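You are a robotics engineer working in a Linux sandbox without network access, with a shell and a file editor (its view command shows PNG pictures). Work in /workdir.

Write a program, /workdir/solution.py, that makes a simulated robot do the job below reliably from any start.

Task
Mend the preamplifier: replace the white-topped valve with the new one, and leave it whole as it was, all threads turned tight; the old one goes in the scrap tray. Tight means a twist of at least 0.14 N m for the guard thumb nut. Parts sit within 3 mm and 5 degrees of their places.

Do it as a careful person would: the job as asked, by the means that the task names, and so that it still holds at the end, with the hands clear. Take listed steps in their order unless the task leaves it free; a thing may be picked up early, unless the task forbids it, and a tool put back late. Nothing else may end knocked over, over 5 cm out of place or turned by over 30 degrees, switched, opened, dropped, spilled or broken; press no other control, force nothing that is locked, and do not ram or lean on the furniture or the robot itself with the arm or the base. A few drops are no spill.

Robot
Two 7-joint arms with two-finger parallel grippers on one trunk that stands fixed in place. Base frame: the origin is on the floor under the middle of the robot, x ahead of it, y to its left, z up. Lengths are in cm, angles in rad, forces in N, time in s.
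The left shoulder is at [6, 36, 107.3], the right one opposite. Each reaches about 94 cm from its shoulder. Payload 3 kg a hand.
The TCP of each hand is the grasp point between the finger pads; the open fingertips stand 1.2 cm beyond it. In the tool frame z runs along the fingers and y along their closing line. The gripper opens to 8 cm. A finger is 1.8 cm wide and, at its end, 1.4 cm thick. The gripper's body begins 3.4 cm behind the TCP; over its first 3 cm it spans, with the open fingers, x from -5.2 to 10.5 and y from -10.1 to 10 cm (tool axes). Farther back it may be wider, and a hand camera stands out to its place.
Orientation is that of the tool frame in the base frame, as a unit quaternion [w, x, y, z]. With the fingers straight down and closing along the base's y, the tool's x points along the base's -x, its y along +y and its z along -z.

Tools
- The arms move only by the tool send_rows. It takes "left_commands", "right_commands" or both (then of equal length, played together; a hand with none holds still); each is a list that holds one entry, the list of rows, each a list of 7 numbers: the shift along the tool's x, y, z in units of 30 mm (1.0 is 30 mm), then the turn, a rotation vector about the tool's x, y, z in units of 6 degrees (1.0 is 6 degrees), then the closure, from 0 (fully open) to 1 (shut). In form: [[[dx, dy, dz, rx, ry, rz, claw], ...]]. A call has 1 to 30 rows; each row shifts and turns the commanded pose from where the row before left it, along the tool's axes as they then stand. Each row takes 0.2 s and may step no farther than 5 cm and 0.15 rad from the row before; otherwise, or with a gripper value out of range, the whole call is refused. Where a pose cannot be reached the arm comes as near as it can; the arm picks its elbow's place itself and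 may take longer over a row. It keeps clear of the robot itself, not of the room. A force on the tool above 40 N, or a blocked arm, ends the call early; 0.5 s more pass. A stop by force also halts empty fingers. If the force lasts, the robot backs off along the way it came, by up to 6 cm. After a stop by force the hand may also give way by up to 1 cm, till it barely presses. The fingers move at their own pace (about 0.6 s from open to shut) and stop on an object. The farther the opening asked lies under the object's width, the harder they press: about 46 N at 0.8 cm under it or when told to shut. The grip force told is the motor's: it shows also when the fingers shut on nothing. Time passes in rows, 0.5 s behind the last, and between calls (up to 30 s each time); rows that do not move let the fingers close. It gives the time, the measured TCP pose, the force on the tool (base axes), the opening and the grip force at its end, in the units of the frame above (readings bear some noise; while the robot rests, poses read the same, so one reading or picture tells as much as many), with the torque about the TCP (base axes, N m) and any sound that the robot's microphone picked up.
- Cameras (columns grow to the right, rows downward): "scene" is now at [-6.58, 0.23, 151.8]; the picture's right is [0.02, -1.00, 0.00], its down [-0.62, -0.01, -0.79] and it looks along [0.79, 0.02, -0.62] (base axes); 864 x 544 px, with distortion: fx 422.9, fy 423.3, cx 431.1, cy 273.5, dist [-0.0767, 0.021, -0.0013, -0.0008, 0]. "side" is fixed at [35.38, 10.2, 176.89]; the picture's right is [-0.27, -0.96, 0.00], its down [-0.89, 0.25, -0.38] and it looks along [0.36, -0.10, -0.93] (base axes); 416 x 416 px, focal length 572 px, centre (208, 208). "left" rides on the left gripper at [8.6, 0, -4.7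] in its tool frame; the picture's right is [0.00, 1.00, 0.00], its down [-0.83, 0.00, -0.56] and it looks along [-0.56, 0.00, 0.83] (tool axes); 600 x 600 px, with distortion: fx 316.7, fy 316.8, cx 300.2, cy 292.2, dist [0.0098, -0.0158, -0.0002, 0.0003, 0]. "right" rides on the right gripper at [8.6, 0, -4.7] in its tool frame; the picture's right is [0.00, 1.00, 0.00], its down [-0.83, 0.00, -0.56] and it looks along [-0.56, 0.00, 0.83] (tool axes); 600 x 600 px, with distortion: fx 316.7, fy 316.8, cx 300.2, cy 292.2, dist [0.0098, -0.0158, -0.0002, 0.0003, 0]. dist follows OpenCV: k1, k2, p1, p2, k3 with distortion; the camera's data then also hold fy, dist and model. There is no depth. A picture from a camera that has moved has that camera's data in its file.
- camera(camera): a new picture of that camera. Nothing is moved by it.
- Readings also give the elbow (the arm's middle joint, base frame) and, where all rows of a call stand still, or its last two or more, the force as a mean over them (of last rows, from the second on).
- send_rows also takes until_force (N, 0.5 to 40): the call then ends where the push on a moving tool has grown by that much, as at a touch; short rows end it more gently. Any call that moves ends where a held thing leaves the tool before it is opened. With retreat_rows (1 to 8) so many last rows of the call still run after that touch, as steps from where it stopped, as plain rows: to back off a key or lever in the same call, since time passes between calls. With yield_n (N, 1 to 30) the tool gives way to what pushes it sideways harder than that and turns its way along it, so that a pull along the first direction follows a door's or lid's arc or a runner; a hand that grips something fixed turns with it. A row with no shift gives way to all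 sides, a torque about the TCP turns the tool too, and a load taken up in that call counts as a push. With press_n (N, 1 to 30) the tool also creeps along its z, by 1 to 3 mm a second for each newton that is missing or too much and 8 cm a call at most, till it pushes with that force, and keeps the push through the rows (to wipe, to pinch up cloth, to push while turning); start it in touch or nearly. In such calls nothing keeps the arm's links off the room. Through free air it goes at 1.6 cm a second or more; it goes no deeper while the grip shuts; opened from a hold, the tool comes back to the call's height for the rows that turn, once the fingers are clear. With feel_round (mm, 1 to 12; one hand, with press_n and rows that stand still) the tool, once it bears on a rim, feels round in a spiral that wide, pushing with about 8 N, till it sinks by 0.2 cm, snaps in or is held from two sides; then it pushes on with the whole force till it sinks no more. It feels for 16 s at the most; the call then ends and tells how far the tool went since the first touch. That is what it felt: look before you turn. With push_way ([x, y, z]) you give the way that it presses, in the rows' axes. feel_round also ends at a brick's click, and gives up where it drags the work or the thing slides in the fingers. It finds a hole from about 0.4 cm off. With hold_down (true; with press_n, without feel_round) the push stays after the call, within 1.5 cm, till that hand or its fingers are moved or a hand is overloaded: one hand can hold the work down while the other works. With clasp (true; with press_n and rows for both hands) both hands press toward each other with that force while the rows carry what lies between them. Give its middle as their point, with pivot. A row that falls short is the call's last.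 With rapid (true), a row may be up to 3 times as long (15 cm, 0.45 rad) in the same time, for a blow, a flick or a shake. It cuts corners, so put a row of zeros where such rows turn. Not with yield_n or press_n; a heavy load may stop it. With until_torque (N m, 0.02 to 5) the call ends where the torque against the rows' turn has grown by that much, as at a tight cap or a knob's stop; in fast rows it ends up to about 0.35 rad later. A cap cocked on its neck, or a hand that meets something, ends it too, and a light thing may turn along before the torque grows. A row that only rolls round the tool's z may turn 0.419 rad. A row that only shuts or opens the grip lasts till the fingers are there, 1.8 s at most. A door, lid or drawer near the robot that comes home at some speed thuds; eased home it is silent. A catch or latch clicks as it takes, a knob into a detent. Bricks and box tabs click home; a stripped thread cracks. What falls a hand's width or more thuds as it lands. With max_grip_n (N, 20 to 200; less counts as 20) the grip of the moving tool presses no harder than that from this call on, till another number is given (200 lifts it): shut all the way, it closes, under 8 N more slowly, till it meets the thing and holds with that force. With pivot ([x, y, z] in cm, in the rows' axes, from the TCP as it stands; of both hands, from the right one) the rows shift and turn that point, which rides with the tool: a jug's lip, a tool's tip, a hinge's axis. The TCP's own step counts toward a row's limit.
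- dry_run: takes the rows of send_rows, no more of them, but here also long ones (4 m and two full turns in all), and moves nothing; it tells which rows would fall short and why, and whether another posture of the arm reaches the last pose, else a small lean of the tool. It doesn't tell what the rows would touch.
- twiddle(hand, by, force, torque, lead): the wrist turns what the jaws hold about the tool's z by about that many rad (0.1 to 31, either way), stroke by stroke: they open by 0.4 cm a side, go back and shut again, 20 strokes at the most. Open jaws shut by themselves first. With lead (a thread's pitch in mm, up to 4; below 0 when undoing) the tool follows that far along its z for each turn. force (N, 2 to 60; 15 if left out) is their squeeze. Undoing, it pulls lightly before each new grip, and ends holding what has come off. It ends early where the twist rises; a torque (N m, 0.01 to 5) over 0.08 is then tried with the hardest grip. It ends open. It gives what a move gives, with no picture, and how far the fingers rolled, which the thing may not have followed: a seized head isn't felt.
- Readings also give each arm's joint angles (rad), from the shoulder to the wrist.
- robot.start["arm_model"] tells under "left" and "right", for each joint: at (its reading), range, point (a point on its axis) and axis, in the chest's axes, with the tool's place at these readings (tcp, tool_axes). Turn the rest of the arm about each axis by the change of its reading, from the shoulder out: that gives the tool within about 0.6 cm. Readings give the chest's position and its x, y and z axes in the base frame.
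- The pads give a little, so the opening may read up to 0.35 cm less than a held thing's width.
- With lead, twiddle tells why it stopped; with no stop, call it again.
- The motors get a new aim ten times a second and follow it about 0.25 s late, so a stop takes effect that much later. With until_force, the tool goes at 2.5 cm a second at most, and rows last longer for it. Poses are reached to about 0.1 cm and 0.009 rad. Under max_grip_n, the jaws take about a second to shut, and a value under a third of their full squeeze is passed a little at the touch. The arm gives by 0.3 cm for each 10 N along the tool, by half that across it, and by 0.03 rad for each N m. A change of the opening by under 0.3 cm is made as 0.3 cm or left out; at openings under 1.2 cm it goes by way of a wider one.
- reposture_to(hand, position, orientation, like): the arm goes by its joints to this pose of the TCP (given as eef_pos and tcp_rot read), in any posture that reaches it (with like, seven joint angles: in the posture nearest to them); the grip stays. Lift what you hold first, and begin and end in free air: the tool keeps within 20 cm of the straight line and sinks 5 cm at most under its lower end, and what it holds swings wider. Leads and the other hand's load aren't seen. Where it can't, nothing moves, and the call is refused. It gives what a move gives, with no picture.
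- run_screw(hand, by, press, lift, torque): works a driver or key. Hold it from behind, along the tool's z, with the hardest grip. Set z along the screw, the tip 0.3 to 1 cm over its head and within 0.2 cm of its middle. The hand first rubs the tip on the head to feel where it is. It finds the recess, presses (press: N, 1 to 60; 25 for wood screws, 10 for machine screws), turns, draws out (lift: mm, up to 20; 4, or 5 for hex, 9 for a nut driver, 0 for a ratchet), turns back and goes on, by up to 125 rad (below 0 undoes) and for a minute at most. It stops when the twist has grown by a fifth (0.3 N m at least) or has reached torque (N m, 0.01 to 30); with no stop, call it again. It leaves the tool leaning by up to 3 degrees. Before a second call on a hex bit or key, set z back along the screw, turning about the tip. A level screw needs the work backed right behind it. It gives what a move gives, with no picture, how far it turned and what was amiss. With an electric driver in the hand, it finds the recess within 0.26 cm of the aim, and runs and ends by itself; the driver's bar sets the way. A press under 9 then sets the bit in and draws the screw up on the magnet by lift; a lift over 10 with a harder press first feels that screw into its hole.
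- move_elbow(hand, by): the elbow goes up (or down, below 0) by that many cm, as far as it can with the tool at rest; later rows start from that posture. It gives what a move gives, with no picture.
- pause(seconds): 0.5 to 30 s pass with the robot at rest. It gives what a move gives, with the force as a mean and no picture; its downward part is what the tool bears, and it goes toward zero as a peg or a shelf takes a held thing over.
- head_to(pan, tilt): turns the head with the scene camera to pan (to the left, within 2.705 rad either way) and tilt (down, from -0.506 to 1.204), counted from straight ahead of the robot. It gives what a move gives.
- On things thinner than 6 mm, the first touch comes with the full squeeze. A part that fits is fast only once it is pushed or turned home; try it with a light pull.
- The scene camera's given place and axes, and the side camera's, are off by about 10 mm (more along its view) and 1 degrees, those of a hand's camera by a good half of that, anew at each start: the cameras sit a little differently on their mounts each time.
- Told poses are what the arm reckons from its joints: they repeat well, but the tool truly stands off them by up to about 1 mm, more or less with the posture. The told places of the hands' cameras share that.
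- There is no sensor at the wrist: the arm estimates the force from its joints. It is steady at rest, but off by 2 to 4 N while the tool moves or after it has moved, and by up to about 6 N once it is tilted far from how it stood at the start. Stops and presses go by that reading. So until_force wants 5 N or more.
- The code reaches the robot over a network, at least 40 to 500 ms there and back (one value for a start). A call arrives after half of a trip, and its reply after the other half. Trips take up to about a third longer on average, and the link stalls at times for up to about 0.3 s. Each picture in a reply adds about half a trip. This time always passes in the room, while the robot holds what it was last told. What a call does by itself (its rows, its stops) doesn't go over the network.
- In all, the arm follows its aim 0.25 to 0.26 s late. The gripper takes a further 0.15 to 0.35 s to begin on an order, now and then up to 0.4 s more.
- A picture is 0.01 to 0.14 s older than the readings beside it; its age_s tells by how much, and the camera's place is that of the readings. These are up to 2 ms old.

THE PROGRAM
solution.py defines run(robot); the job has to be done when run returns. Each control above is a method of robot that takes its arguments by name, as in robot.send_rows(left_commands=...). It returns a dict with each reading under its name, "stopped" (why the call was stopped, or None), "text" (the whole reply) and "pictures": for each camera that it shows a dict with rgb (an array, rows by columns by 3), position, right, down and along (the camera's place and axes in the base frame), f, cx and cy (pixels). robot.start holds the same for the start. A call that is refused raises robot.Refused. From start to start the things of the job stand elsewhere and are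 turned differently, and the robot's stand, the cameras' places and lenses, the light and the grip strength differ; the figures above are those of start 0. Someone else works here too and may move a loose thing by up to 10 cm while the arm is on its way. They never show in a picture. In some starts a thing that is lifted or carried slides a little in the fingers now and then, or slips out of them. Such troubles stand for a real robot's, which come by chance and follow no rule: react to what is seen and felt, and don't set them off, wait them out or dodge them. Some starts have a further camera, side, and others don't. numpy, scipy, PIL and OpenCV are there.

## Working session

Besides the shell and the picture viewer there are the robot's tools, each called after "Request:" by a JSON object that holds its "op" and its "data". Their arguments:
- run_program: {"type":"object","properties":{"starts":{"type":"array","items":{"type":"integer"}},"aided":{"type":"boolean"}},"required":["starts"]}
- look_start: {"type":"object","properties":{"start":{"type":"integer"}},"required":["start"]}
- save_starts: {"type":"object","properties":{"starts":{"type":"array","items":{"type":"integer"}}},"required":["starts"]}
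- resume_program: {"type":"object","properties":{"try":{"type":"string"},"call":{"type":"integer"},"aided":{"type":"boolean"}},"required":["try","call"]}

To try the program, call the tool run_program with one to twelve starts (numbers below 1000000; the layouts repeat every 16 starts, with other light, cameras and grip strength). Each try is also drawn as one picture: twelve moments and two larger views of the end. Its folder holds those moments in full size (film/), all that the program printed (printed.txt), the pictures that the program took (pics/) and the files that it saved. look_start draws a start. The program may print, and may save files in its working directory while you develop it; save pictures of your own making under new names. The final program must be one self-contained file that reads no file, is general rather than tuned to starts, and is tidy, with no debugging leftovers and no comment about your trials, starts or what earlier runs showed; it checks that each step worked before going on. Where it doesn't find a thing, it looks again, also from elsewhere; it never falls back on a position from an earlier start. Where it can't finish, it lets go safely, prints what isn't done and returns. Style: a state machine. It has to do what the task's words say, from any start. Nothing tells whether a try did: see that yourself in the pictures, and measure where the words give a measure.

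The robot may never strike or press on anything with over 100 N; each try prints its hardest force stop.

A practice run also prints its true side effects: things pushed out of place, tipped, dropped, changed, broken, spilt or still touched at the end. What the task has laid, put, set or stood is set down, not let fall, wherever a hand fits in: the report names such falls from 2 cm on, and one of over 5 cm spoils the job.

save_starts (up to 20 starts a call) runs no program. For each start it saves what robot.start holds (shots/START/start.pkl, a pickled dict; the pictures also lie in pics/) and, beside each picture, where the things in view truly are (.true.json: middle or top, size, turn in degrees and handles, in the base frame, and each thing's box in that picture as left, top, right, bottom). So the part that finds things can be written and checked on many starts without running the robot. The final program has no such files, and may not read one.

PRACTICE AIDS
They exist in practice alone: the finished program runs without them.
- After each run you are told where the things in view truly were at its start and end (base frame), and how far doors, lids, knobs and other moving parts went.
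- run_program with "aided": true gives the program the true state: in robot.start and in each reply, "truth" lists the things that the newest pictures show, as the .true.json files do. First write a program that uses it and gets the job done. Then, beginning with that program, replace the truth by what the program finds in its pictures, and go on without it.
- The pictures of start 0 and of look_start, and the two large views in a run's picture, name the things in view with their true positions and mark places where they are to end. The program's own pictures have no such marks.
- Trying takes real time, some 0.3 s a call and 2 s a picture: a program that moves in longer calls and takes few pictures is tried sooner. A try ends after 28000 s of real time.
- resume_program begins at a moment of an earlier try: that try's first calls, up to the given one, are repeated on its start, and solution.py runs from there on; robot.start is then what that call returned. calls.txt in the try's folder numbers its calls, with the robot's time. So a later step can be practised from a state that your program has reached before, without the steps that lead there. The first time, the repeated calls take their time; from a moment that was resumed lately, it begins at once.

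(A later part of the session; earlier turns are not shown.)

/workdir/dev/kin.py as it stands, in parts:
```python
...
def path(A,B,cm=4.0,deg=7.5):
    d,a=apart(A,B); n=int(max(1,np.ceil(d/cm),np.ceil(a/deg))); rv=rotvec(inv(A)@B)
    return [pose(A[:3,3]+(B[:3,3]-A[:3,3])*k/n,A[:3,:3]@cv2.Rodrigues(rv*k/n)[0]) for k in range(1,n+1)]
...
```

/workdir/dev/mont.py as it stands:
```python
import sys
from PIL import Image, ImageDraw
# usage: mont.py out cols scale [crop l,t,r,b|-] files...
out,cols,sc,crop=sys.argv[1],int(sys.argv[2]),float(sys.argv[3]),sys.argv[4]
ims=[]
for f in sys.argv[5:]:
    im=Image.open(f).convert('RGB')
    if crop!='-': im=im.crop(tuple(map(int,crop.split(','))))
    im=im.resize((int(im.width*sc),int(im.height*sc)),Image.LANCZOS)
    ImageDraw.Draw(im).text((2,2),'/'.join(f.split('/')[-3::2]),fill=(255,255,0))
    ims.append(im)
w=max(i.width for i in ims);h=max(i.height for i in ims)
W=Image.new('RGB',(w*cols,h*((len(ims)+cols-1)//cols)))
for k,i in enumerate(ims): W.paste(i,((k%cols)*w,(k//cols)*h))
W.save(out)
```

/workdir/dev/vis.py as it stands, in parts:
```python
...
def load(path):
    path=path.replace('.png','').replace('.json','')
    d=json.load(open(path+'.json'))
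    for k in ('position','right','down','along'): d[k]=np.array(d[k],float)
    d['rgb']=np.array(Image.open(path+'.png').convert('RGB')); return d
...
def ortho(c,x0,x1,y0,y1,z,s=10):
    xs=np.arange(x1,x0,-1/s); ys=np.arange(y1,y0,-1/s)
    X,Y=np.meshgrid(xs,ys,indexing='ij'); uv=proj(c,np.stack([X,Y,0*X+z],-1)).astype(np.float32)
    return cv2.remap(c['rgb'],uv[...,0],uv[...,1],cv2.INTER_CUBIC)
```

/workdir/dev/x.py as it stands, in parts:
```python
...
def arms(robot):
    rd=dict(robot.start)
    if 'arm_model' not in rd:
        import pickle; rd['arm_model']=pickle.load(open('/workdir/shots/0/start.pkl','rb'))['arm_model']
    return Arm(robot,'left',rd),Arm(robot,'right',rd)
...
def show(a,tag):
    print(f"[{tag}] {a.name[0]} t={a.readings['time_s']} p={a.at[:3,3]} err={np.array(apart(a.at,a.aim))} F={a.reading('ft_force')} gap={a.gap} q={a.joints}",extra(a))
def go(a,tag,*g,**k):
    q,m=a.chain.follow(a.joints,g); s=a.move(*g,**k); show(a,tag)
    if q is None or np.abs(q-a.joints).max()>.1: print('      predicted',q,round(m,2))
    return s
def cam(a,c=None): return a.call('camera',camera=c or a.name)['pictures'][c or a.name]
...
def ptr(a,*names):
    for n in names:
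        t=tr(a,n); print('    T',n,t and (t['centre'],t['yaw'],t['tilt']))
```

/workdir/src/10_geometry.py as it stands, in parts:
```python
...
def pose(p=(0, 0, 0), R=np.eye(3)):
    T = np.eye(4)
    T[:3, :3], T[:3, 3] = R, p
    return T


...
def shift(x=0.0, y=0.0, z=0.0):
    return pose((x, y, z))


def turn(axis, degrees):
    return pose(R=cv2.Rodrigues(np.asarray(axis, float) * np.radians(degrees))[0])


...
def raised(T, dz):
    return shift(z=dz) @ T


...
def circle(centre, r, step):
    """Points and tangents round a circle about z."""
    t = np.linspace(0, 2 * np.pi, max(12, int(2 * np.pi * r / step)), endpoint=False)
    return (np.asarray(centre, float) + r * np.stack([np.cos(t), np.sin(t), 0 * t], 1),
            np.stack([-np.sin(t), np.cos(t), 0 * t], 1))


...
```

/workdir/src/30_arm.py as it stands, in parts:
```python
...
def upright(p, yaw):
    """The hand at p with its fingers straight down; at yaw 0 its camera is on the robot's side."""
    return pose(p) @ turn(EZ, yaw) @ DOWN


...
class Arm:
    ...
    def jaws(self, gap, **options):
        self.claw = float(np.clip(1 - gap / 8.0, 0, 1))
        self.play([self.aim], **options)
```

View /tmp/a.png

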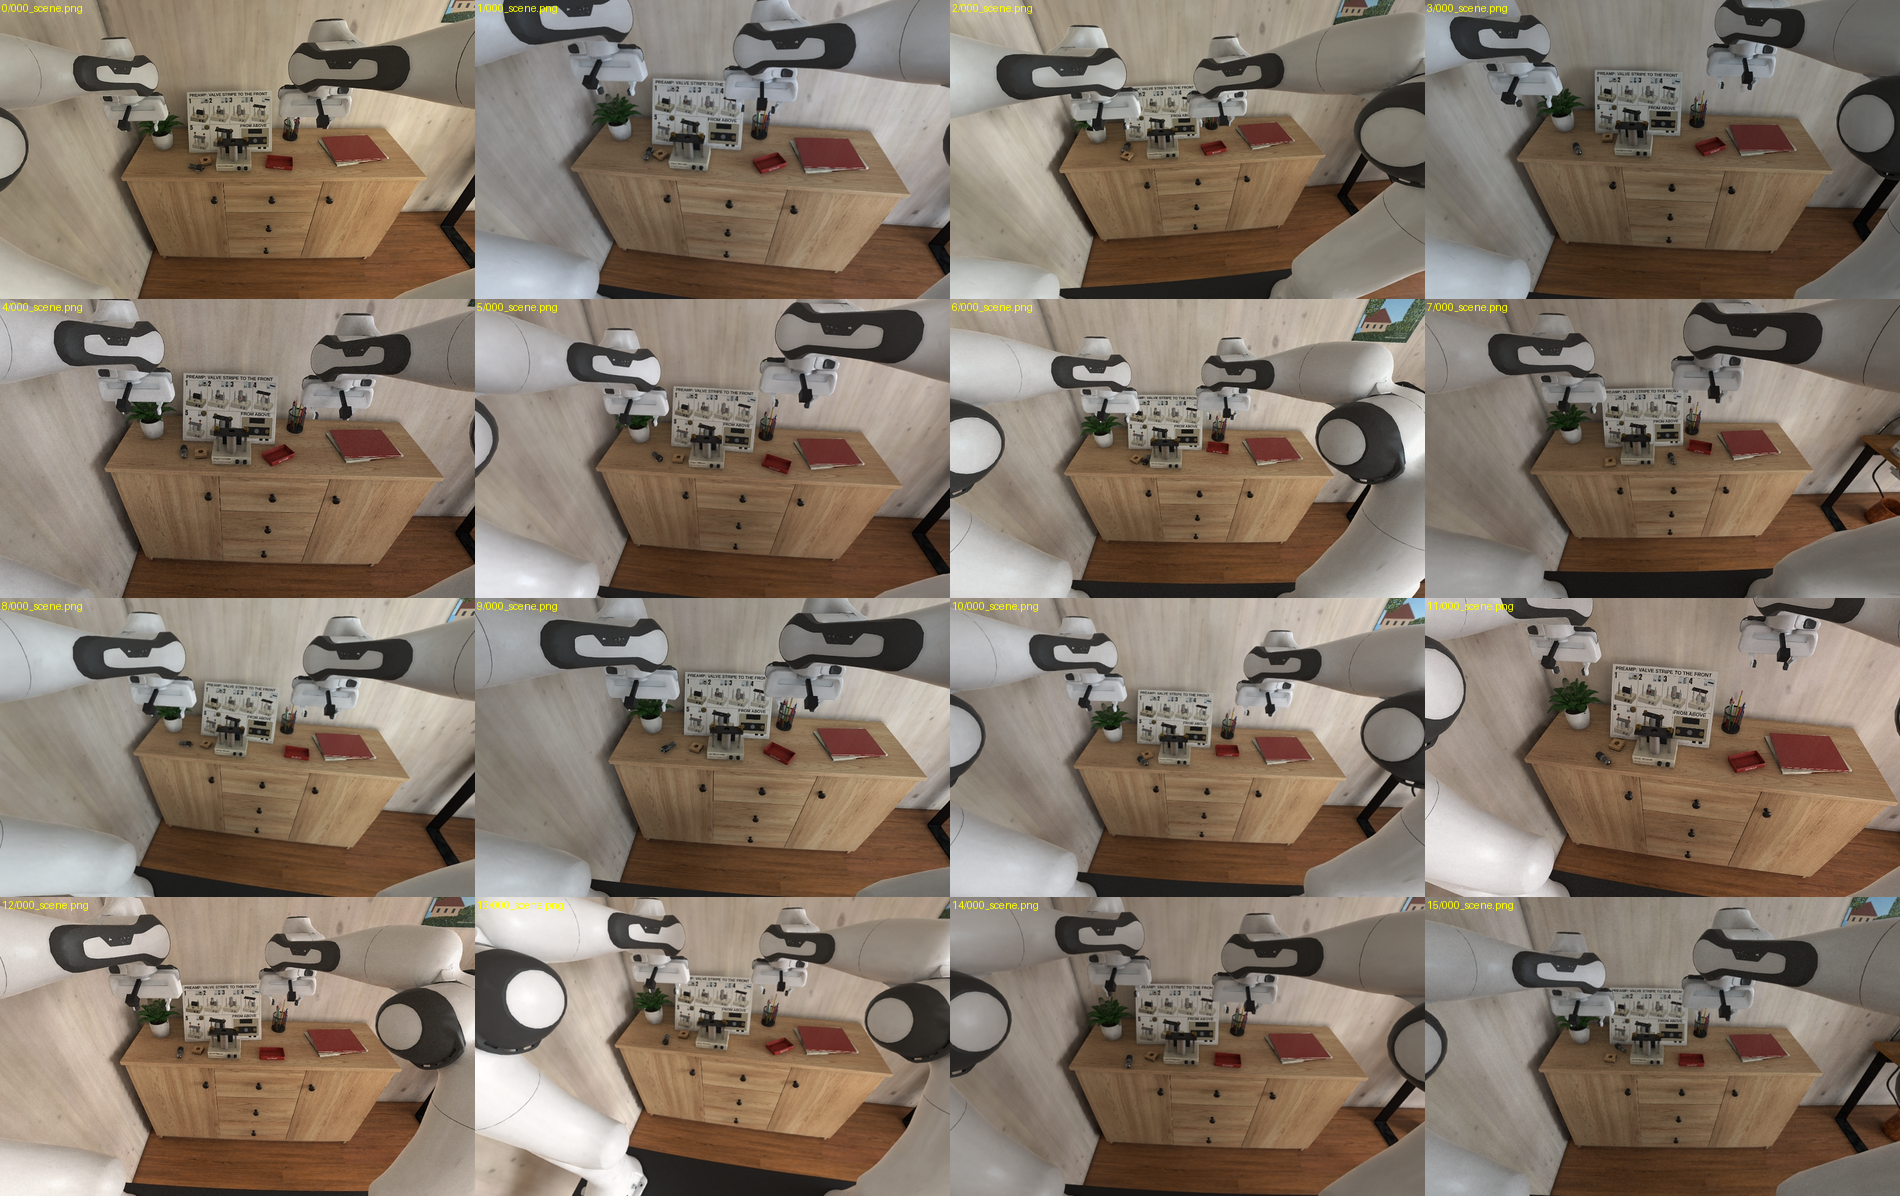

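```bash
cd /workdir; python dev/mont.py /tmp/a.png 3 1 - runs/014_start5/pics/0{02,04,07,09,12,14}_left.png
```

```text
(no output)
```

View /tmp/a.png

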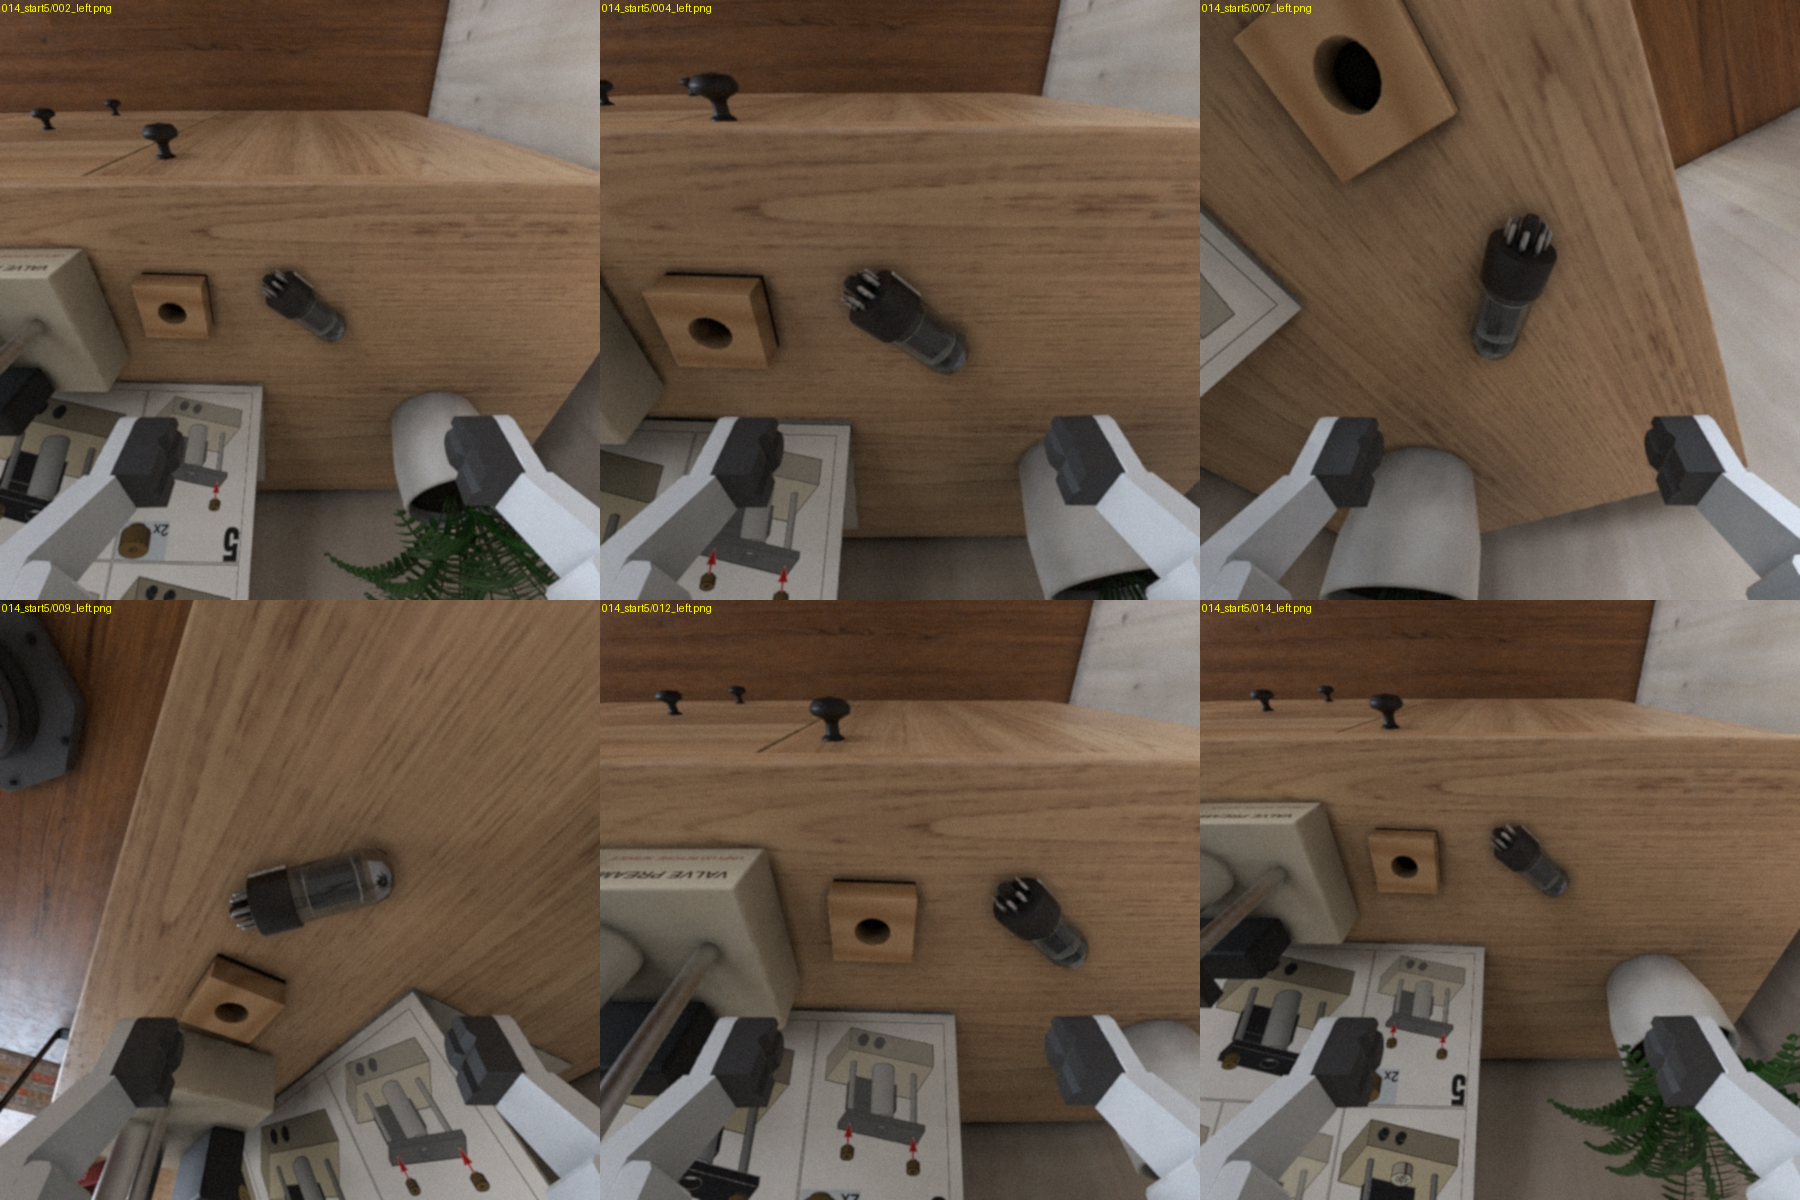

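```bash
cd /workdir; cat > /tmp/o.py <<'EOF'
import sys; sys.path.insert(0,'/workdir/dev')
import vis, numpy as np, cv2
from PIL import Image
ims=[]
for n in ('004','007','009','012'):
    c=vis.load(f'/workdir/runs/014_start5/pics/{n}_left'); im=vis.ortho(c,65.8,77.8,28,40,81.5,40)
    for k in range(13): cv2.line(im,(k*40,0),(k*40,8),(255,255,0)); cv2.line(im,(0,k*40),(8,k*40),(255,255,0))
    cv2.circle(im,(240,240),3,(0,255,0),-1); ims.append(im)
Image.fromarray(np.clip(np.hstack(ims)*1.6,0,255).astype(np.uint8)).save('/tmp/a.png')
EOF
python /tmp/o.py
```

```text
(no output)
```

View /tmp/a.png

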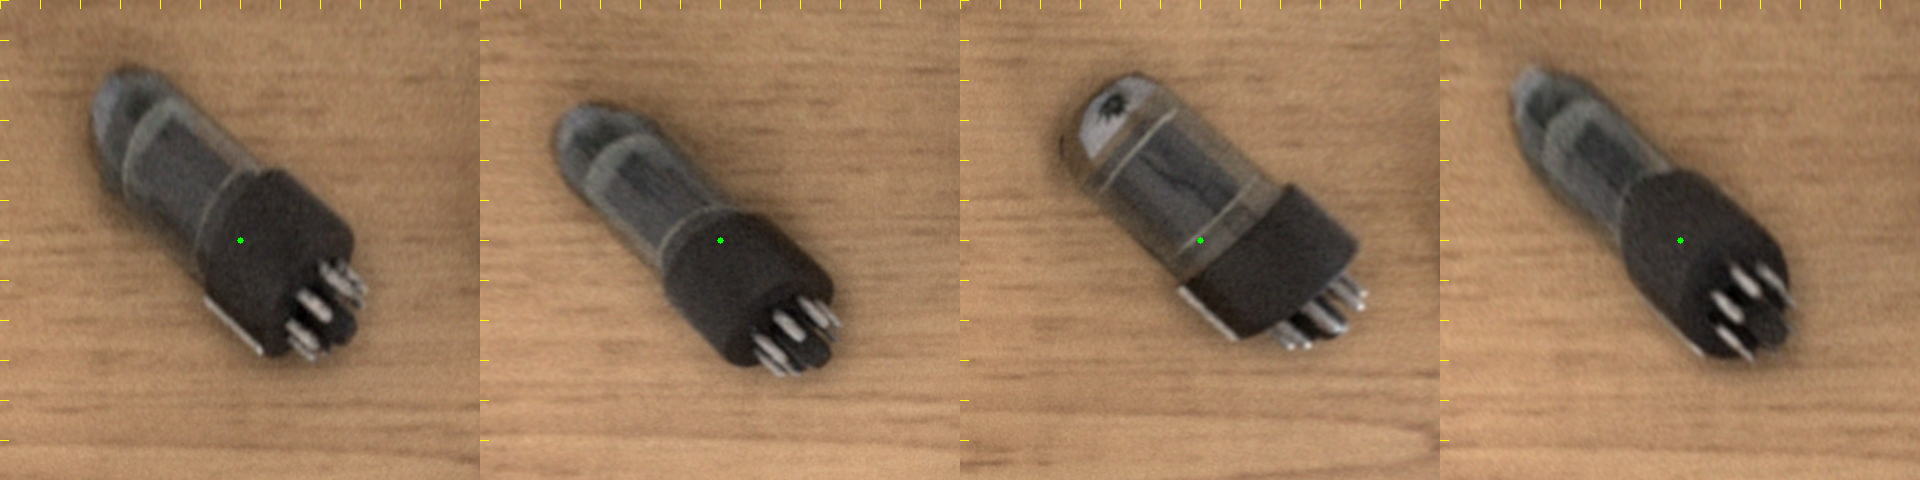

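```bash
cd /workdir; cat > solution.py <<'EOF'
exec(open('/workdir/dev/x.py').read())
def run(robot):
    L,R=arms(robot)
    c=np.array([71.8,34,81.5]); hp=np.array([72.1,23.8,82]); u=np.array([np.cos(np.radians(40)),np.sin(np.radians(40)),0])
    p=c+1.4*u; L.claw=.3
    go(L,'over',upright((62,34,102),0),upright((62,34,102),-140),upright((*p[:2],90),-140)); cam(L)
    go(L,'down',upright((*p[:2],81.55),-140),cm=2); cam(L)
    L.jaws(0,max_grip_n=30); show(L,'grip'); cam(L)
    go(L,'up',upright((*p[:2],90),-140),cm=2); cam(L); ptr(L,'valve')
    go(L,'turn',upright((66,34,92),-140),upright((66,34,92),-40),upright((66,34,92),50))
    G=pose((*hp[:2],86.0))@turn(EZ,-50)@turn(EY,-90)@turn(EZ,180)@DOWN@turn(EY,0)
    go(L,'tilt',shift(-3,3,7)@G); cam(L); cam(L,'scene'); ptr(L,'valve')
    go(L,'above',raised(G,3)); cam(L); cam(L,'scene'); ptr(L,'valve')
    go(L,'in',raised(G,-1),cm=.3,until_force=5); cam(L); ptr(L,'valve','valve holder')
    L.jaws(5.5); cam(L); ptr(L,'valve','valve holder')
    go(L,'back',L.aim@shift(z=-5),cm=2); cam(L); ptr(L,'valve','valve holder')
    go(L,'upright',raised(L.aim,10),upright((hp[0]-2,hp[1]+2,98),50)); cam(L)
    for yaw in (90,0,-60,-120):
        go(L,'look',upright((*hp[:2],94),yaw) if yaw!=0 else upright((hp[0]-3,hp[1]+2,94),0)); cam(L)
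    go(L,'look',upright((*hp[:2],94),-70))
    go(L,'down',upright((*hp[:2],86.4),-70),cm=2,until_force=6); cam(L)
    L.jaws(0,max_grip_n=30); show(L,'grip'); cam(L); ptr(L,'valve','valve holder')
    go(L,'up',upright((*hp[:2],92),-70),cm=1); cam(L); ptr(L,'valve','valve holder')
    go(L,'up',upright((*hp[:2],104),-90)); 
    X=np.array([67,-1,105.])
    A=pose(X)@turn(EX,-45)@turn(EZ,-90)@DOWN
    B=pose(X+3.35*A[:3,2])@turn(EX,45)@turn(EZ,90)@DOWN
    R.claw=.3
    go(R,'ready',upright((58,-25,115),90),B@shift(z=-14))
    go(L,'offer',A); cam(L); cam(R); cam(L,'scene')
    go(R,'near',B@shift(z=-6),cm=2); cam(R)
    go(R,'take',B,cm=1,until_force=6); cam(R); cam(L); cam(L,'scene'); show(L,'L')
    R.jaws(0,max_grip_n=30); show(R,'grip'); show(L,'L'); ptr(L,'valve')
    L.jaws(5); go(L,'away',A@shift(z=-8),cm=2); cam(R); cam(L); ptr(L,'valve')
    go(L,'away',upright((60,30,110),0))
    go(R,'tray',upright((71.9,-22.6,95),67)); cam(R)
    go(R,'tray',upright((71.9,-24,82.3),67),cm=1,until_force=5); cam(R); ptr(R,'valve')
    R.jaws(4); go(R,'up',raised(R.aim,12),cm=2); cam(R); ptr(R,'valve')
EOF
```

```text
(no output)
```

Request:
{"op": "run_program", "data": {"starts": [5], "aided": true}}

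```text
start 5: the program ran to its end; ended at 85 s after 63 calls; force stops 0; side effects: amp valve is still touched; amp scrap is still touched; picture: runs/015_start5/film.png
truly, at the start (base frame, cm): guard plate middle [71.1, 10.0, 93.9], turned -90.0 degrees; valve middle [71.8, 34.0, 81.5], turned 119.0 degrees; valve shield middle [71.1, 10.0, 88.8], turned -90.0 degrees; guard thumb nut middle [71.1, 15.6, 95.1], turned -90.0 degrees; guard thumb nut middle [71.1, 4.4, 95.1], turned -90.0 degrees; white-topped valve middle [71.1, 10.0, 88.7], turned -90.0 degrees; scrap tray top [71.9, -22.6, 80.4], turned -113.0 degrees; valve holder middle [72.1, 23.8, 81.0], turned -92.0 degrees; valve preamplifier middle [72.3, 10.0, 87.7], turned -90.0 degrees
truly, at the end (base frame, cm): guard plate middle [71.1, 10.0, 93.9], turned -90.0 degrees; valve middle [72.9, -22.8, 93.9], turned 163.0 degrees; valve shield middle [71.1, 10.0, 88.8], turned -90.0 degrees; guard thumb nut middle [71.1, 15.6, 95.1], turned -90.0 degrees; guard thumb nut middle [71.1, 4.4, 95.1], turned -90.0 degrees; white-topped valve middle [71.1, 10.0, 88.7], turned -90.0 degrees; scrap tray top [72.3, -22.8, 92.3], turned -113.0 degrees; scrap tray middle [72.3, -22.8, 93.1], turned -113.0 degrees; pencil middle [92.3, -18.4, 88.9], turned -29.0 degrees; pen middle [92.6, -21.5, 87.5], turned 29.0 degrees; pen middle [94.9, -22.8, 87.5], turned 91.0 degrees; marker pen middle [95.3, -18.3, 87.1], turned 17.0 degrees; pen pot middle [95.0, -20.0, 84.9], turned -90.0 degrees; pencil middle [97.8, -21.6, 88.9], turned 150.0 degrees; pen middle [97.5, -18.6, 87.5], turned -152.0 degrees; paperback middle [83.0, -50.0, 81.7], turned -63.0 degrees
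truly, parts that move: left sideboard door turns from 0 (shut) to 108 (open) degrees: 0 at the start, 0 to 0 on the way, 0 at the end; top sideboard drawer slides from 0 (shut) to 308 (open) mm: 0 at the start, 0 to 0 on the way, 0 at the end
 -0.99] []
[down] l t=48.6 p=[72.02 23.78 86.34] err=[0.1  0.26] F=[-0.2 -0.6  2. ] gap=5.48 q=[ 0.08  0.63  0.12  1.72 -0.1   0.79 -0.98] []
[grip] l t=50.7 p=[72.02 23.78 86.34] err=[0.1  0.26] F=[ 0.  -0.7  2.1] gap=2.73 q=[ 0.08  0.63  0.12  1.72 -0.1   0.79 -0.98] []
    T valve ([72.0, 23.8, 84.7], 118.0, 0)
    T valve holder ([72.1, 23.8, 81.0], -93.0, 0)
[up] l t=52.6 p=[71.97 23.78 91.9 ] err=[0.17 0.26] F=[ 0.1 -0.5  0.2] gap=2.73 q=[ 0.07  0.54  0.13  1.71 -0.09  0.89 -0.99] []
    T valve ([72.0, 23.8, 90.3], 118.0, 0)
    T valve holder ([72.1, 23.8, 81.0], -93.0, 0)
[up] l t=53.9 p=[ 72.04  23.79 103.98] err=[0.06 0.23] F=[ 0.5 -1.8 -0.1] gap=2.73 q=[ 0.01  0.41  0.2   1.6  -0.09  1.15 -1.34] []
[ready] r t=58.5 p=[ 67.01 -13.28 112.53] err=[0.02 0.21] F=[1.3 0.1 0. ] gap=5.59 q=[ 0.23  0.21 -0.06  1.78  0.87  1.16 -1.77] []
[offer] l t=60.4 p=[ 66.85  -0.97 105.04] err=[0.16 0.28] F=[ 1.5 -1.7  0.4] gap=2.73 q=[-0.06  0.45  0.56  1.74  0.69  0.79 -1.59] []
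[near] r t=62.1 p=[ 66.97  -7.55 106.86] err=[0.07 0.08] F=[0.4 1.9 1.9] gap=5.59 q=[ 0.29  0.3  -0.    1.8   0.93  1.02 -1.79] []
[take] r t=65.2 p=[ 67.02  -3.41 102.68] err=[0.07 0.08] F=[ 1.5 -0.1  1.2] gap=5.59 q=[ 0.33  0.39  0.04  1.78  0.96  0.92 -1.81] []
[L] l t=65.2 p=[ 66.84  -0.98 104.96] err=[0.17 0.29] F=[ 1.3 -2.7  0.7] gap=2.73 q=[-0.06  0.46  0.56  1.74  0.69  0.79 -1.59] ['taken']
[grip] r t=67.4 p=[ 66.96  -3.31 102.68] err=[0.09 0.12] F=[-1.3  0.5  1.2] gap=3.08 q=[ 0.33  0.38  0.04  1.78  0.96  0.92 -1.81] []
[L] l t=67.4 p=[ 66.91  -0.97 104.95] err=[0.11 0.18] F=[ 4.6 -2.7 -0.2] gap=2.73 q=[-0.06  0.46  0.56  1.73  0.69  0.78 -1.59] []
    T valve ([66.9, -2.1, 103.8], 101.0, 45)
[away] l t=69.9 p=[ 66.89   4.69 110.61] err=[0.12 0.18] F=[ 1.3 -1.7 -0.3] gap=5.02 q=[-0.16  0.33  0.56  1.75  0.72  0.94 -1.61] []
    T valve ([67.0, -2.1, 103.8], 101.0, 45)
[away] l t=73.7 p=[ 59.92  30.03 109.89] err=[0.14 0.23] F=[ 1.1 -2.4 -0.7] gap=5.02 q=[-0.23 -0.04  0.34  2.04  0.02  1.14  0.1 ] []
[tray] r t=75.7 p=[ 71.9  -22.53  95.06] err=[0.09 0.26] F=[ 0.4 -0.1  2. ] gap=3.08 q=[ 0.5   0.52 -0.35  1.69  0.21  0.96 -1.09] []
[tray] r t=81.4 p=[ 71.8  -23.97  82.28] err=[0.11 0.26] F=[0.2 0.1 1.2] gap=3.05 q=[ 0.45  0.72 -0.3   1.72  0.29  0.74 -1.16] []
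    T valve ([72.4, -22.5, 82.1], 180.0, 94)
[up] r t=84.5 p=[ 71.88 -23.94  94.24] err=[0.09 0.11] F=[ 0.2 -0.8  0.3] gap=4.05 q=[ 0.5   0.53 -0.37  1.7   0.22  0.95 -1.12] []
    T valve ([72.9, -22.8, 93.9], 163.0, 93)
```

```bash
cd /workdir; head -36 runs/015_start5/printed.txt | cut -c1-230; ls runs/015_start5/pics/*.png | xargs -n1 basename | tr '\n' ' '; python dev/mont.py /tmp/a.png 6 0.53 - $(ls runs/015_start5/pics/*.png | grep -v -e 000_ -e scene); python dev/mont.py /tmp/b.png 3 1.5 200,50,630,380 $(ls runs/015_start5/pics/*scene.png | grep -v -e 000_)
```

```text
[over] l t=6.2 p=[72.83 34.84 89.97] err=[0.08 0.12] F=[-0.4 -0.4  1.4] gap=5.59 q=[-0.09  0.56  0.12  1.73 -0.09  0.85 -2.38] []
[down] l t=7.9 p=[72.88 34.82 81.64] err=[0.12 0.38] F=[ 0.  -3.5  2.7] gap=5.59 q=[-0.08  0.71  0.11  1.73 -0.11  0.71 -2.36] []
[grip] l t=10.0 p=[72.84 34.85 81.63] err=[0.1  0.38] F=[ 0.1 -3.   3.4] gap=2.7 q=[-0.08  0.71  0.11  1.73 -0.11  0.71 -2.36] []
[up] l t=11.7 p=[72.84 34.92 89.95] err=[0.06 0.26] F=[ 1.2 -2.3 -1.4] gap=2.7 q=[-0.1   0.56  0.14  1.73 -0.09  0.86 -2.37] []
    T valve ([71.8, 34.1, 89.9], 115.0, 93)
[turn] l t=18.0 p=[66.04 33.93 91.96] err=[0.09 0.46] F=[-0.2 -1.   0. ] gap=2.7 q=[ 0.35  0.36 -0.33  2.01  0.17  0.79  0.79] []
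[tilt] l t=21.7 p=[69.12 26.85 92.96] err=[0.07 0.1 ] F=[-0.1 -0.4 -0.2] gap=2.7 q=[-0.14  0.49  0.05  2.16  2.11  1.29  0.4 ] []
    T valve ([69.2, 26.8, 91.6], 118.0, 3)
[above] l t=23.0 p=[72.12 23.79 89.04] err=[0.05 0.01] F=[0.5 0.1 0.4] gap=2.7 q=[-0.11  0.65  0.08  2.02  2.15  1.25  0.36] []
    T valve ([72.1, 23.7, 87.7], 118.0, 3)
[in] l t=26.2 p=[72.15 23.79 86.09] err=[0. 0.] F=[ 2.2 -0.4  2.1] gap=2.7 q=[-0.11  0.72  0.08  1.99  2.16  1.27  0.33] ["stopped in row 12 (left hand): the force on the tool changed by as much as was asked; the commanded pose no
    T valve ([72.2, 23.7, 84.8], 118.0, 3)
    T valve holder ([72.1, 23.8, 81.0], -92.0, 0)
    T valve ([72.1, 23.8, 84.7], 118.0, 0)
    T valve holder ([72.1, 23.8, 81.0], -93.0, 0)
[back] l t=28.8 p=[68.82 27.59 86.1 ] err=[0.12 0.  ] F=[ 2.1 -0.3  1. ] gap=5.48 q=[-0.17  0.66  0.05  2.1   2.1   1.35  0.31] []
    T valve ([72.1, 23.8, 84.7], 118.0, 0)
    T valve holder ([72.1, 23.8, 81.0], -93.0, 0)
[upright] l t=33.3 p=[70.   25.87 98.02] err=[0.12 0.15] F=[ 1.4 -1.1  0.9] gap=5.48 q=[ 0.34  0.4  -0.21  1.78  0.09  0.98  0.97] []
[look] l t=35.2 p=[71.98 23.81 93.96] err=[0.13 0.23] F=[ 0.  -2.6 -0.4] gap=5.48 q=[ 0.44  0.53 -0.29  1.7   0.18  0.94  1.65] []
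[look] l t=38.3 p=[69.04 25.75 93.92] err=[0.11 0.28] F=[-0.8 -0.4 -0.2] gap=5.48 q=[ 0.2   0.41 -0.05  1.85  0.02  0.87  0.14] []
[look] l t=40.6 p=[72.08 23.73 94.02] err=[0.08 0.15] F=[ 1.  -1.1 -0.5] gap=5.48 q=[ 0.1   0.51  0.09  1.7  -0.05  0.94 -0.83] []
[look] l t=42.9 p=[72.04 23.81 93.96] err=[0.07 0.25] F=[ 0.2 -1.7  1.7] gap=5.48 q=[-0.05  0.52  0.27  1.7  -0.16  0.94 -1.82] []
[look] l t=45.0 p=[72.05 23.76 93.97] err=[0.07 0.12] F=[ 1.  -0.6  0.4] gap=5.48 q=[ 0.07  0.51  0.13  1.7  -0.08  0.93 -0.99] []
[down] l t=48.6 p=[72.02 23.78 86.34] err=[0.1  0.26] F=[-0.2 -0.6  2. ] gap=5.48 q=[ 0.08  0.63  0.12  1.72 -0.1   0.79 -0.98] []
[grip] l t=50.7 p=[72.02 23.78 86.34] err=[0.1  0.26] F=[ 0.  -0.7  2.1] gap=2.73 q=[ 0.08  0.63  0.12  1.72 -0.1   0.79 -0.98] []
    T valve ([72.0, 23.8, 84.7], 118.0, 0)
    T valve holder ([72.1, 23.8, 81.0], -93.0, 0)
[up] l t=52.6 p=[71.97 23.78 91.9 ] err=[0.17 0.26] F=[ 0.1 -0.5  0.2] gap=2.73 q=[ 0.07  0.54  0.13  1.71 -0.09  0.89 -0.99] []
    T valve ([72.0, 23.8, 90.3], 118.0, 0)
    T valve holder ([72.1, 23.8, 81.0], -93.0, 0)
[up] l t=53.9 p=[ 72.04  23.79 103.98] err=[0.06 0.23] F=[ 0.5 -1.8 -0.1] gap=2.73 q=[ 0.01  0.41  0.2   1.6  -0.09  1.15 -1.34] []
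[ready] r t=58.5 p=[ 67.01 -13.28 112.53] err=[0.02 0.21] F=[1.3 0.1 0. ] gap=5.59 q=[ 0.23  0.21 -0.06  1.78  0.87  1.16 -1.77] []
[offer] l t=60.4 p=[ 66.85  -0.97 105.04] err=[0.16 0.28] F=[ 1.5 -1.7  0.4] gap=2.73 q=[-0.06  0.45  0.56  1.74  0.69  0.79 -1.59] []
[near] r t=62.1 p=[ 66.97  -7.55 106.86] err=[0.07 0.08] F=[0.4 1.9 1.9] gap=5.59 q=[ 0.29  0.3  -0.    1.8   0.93  1.02 -1.79] []
[take] r t=65.2 p=[ 67.02  -3.41 102.68] err=[0.07 0.08] F=[ 1.5 -0.1  1.2] gap=5.59 q=[ 0.33  0.39  0.04  1.78  0.96  0.92 -1.81] []
000_left.png 000_right.png 000_scene.png 000_side.png 003_left.png 005_left.png 007_left.png 010_left.png 014_left.png 015_scene.png 017_left.png 018_scene.png 020_left.png 022_left.png 025_left.png 027_left.png 030_left.png 032_left.png 035_left.png 037_left.png 041_left.png 043_left.png 045_left.png 051_left.png 052_right.png 053_scene.png 055_right.png 057_right.png 058_left.png 059_scene.png 063_right.png 064_left.png 068_right.png 071_right.png 074_right.png 
```

View /tmp/a.png

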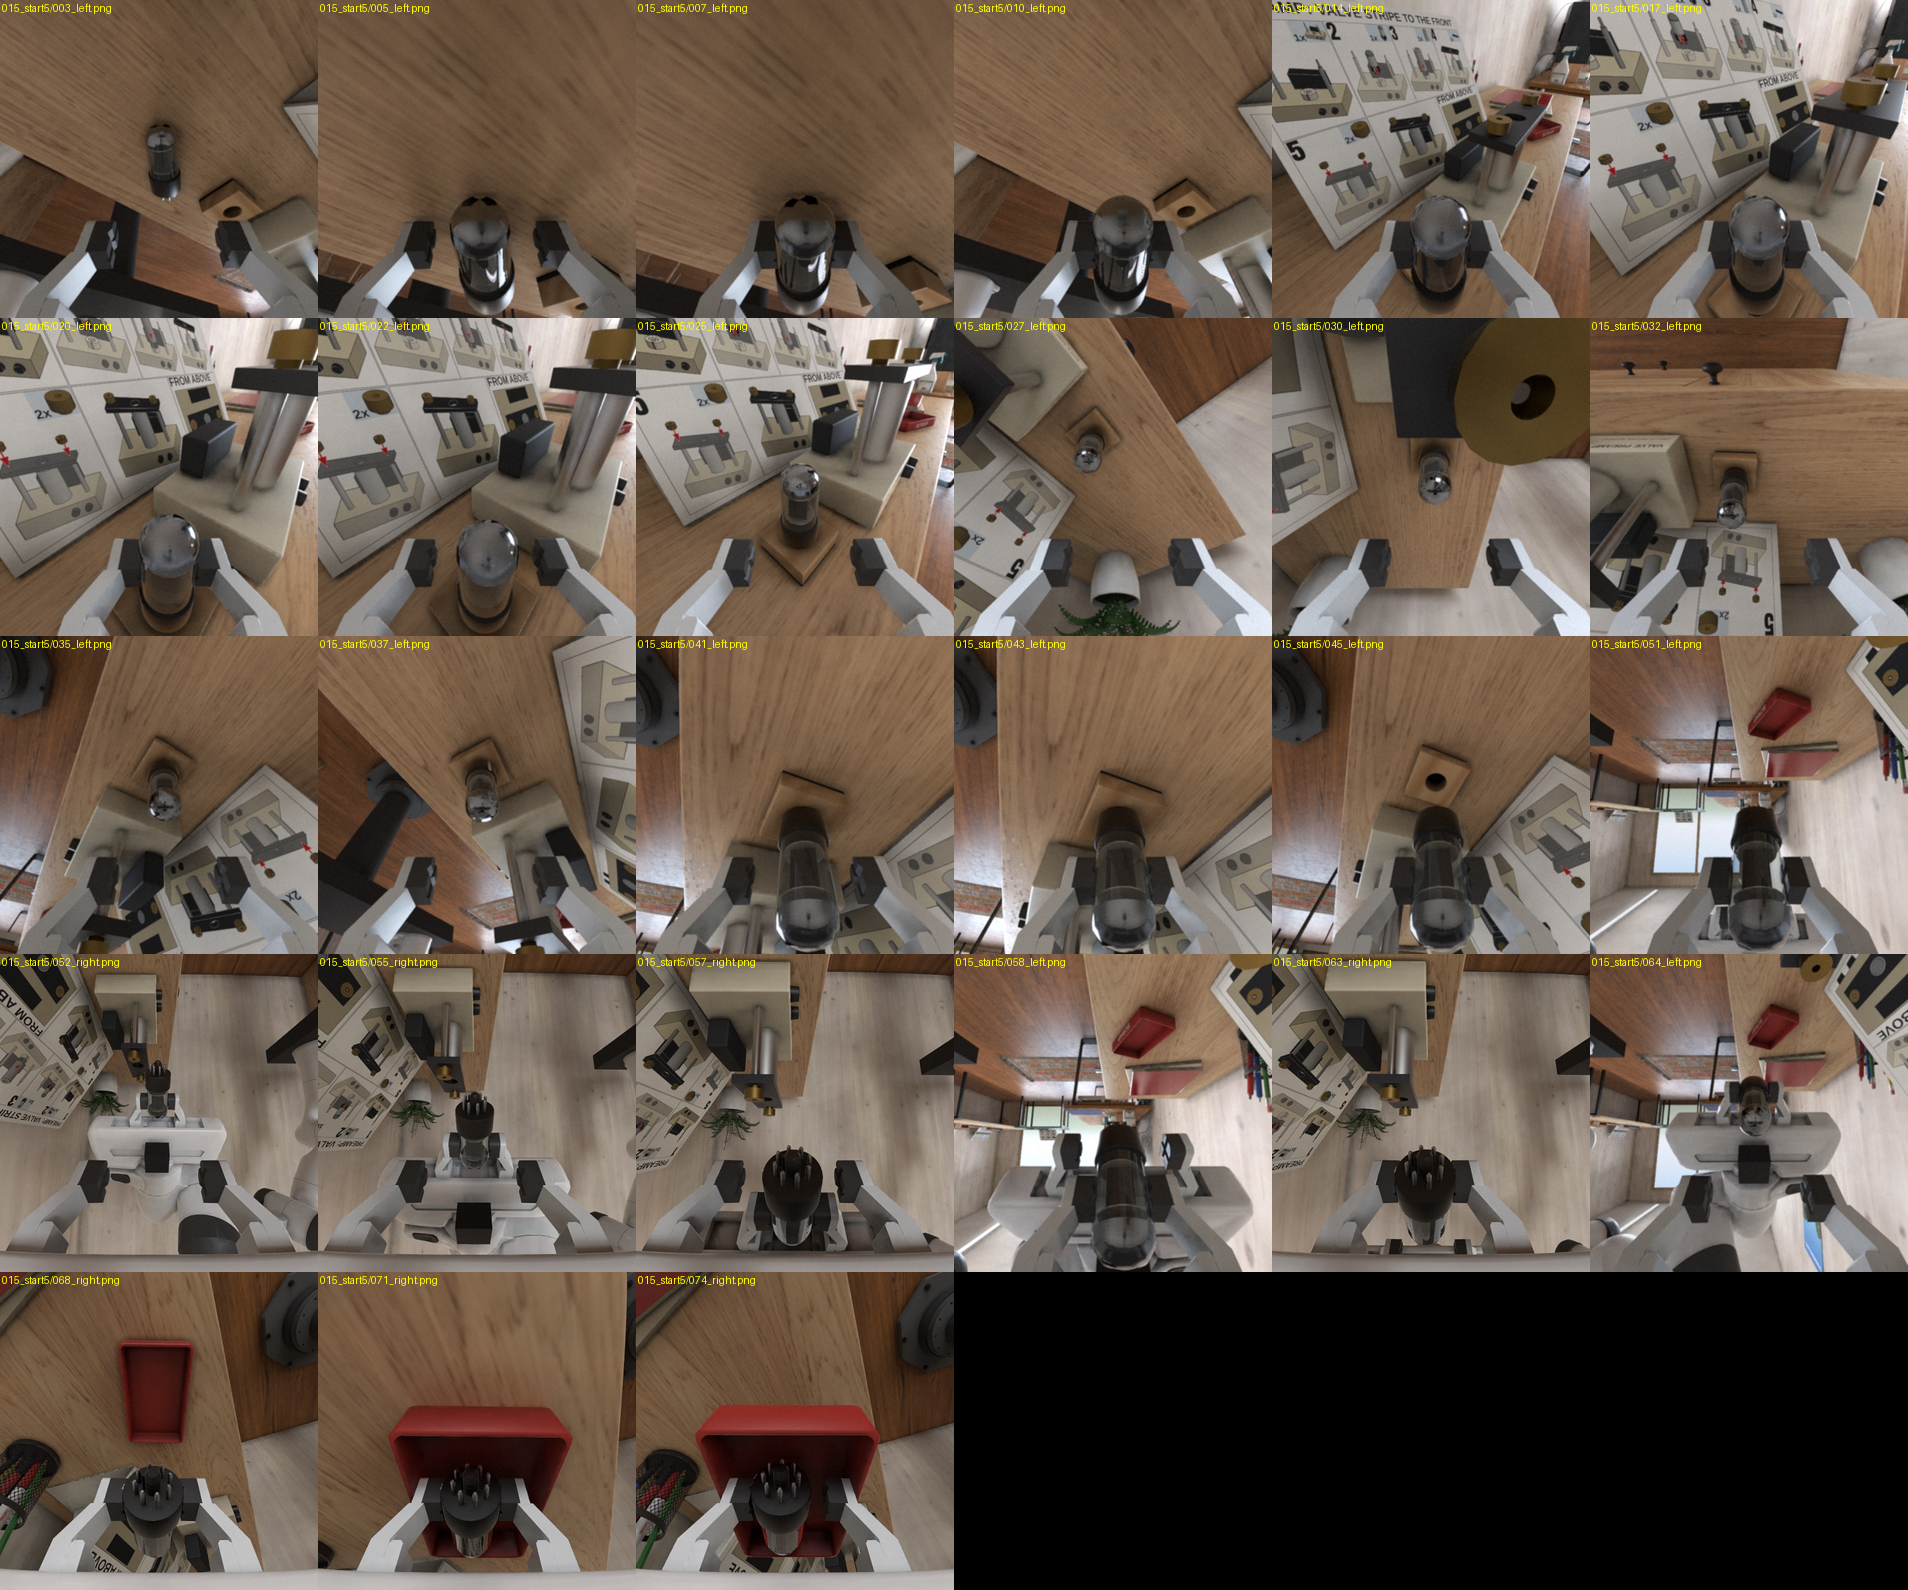

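View /tmp/b.png

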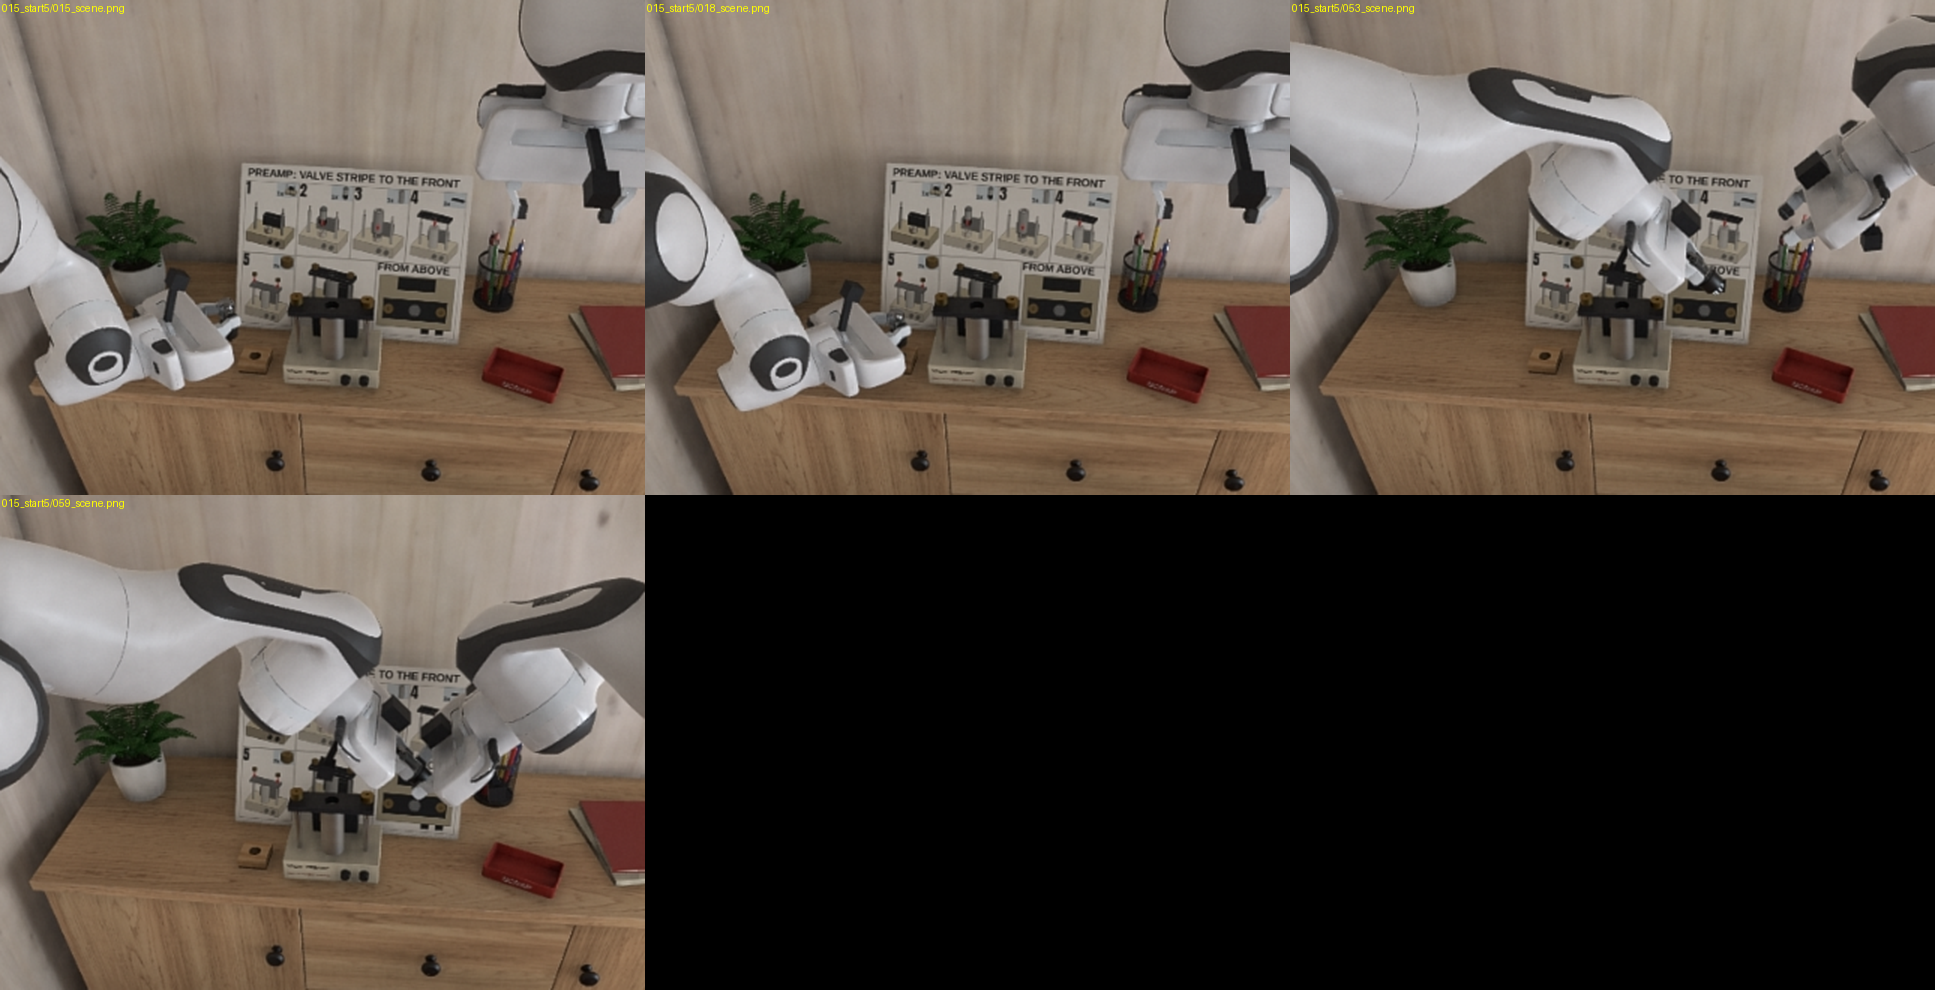

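```bash
cd /workdir; python dev/mont.py /tmp/a.png 2 4 380,60,630,290 runs/015_start5/pics/053_scene.png runs/015_start5/pics/059_scene.png; python dev/mont.py /tmp/b.png 3 1 - runs/015_start5/pics/052_right.png runs/015_start5/pics/055_right.png runs/015_start5/pics/064_left.png; python -c "
from PIL import Image
a=Image.open('/tmp/a.png');b=Image.open('/tmp/b.png');w=Image.new('RGB',(2000,a.height+600));w.paste(a,(0,0));w.paste(b,(0,a.height));w.save('/tmp/a.png')"
```

```text
(no output)
```

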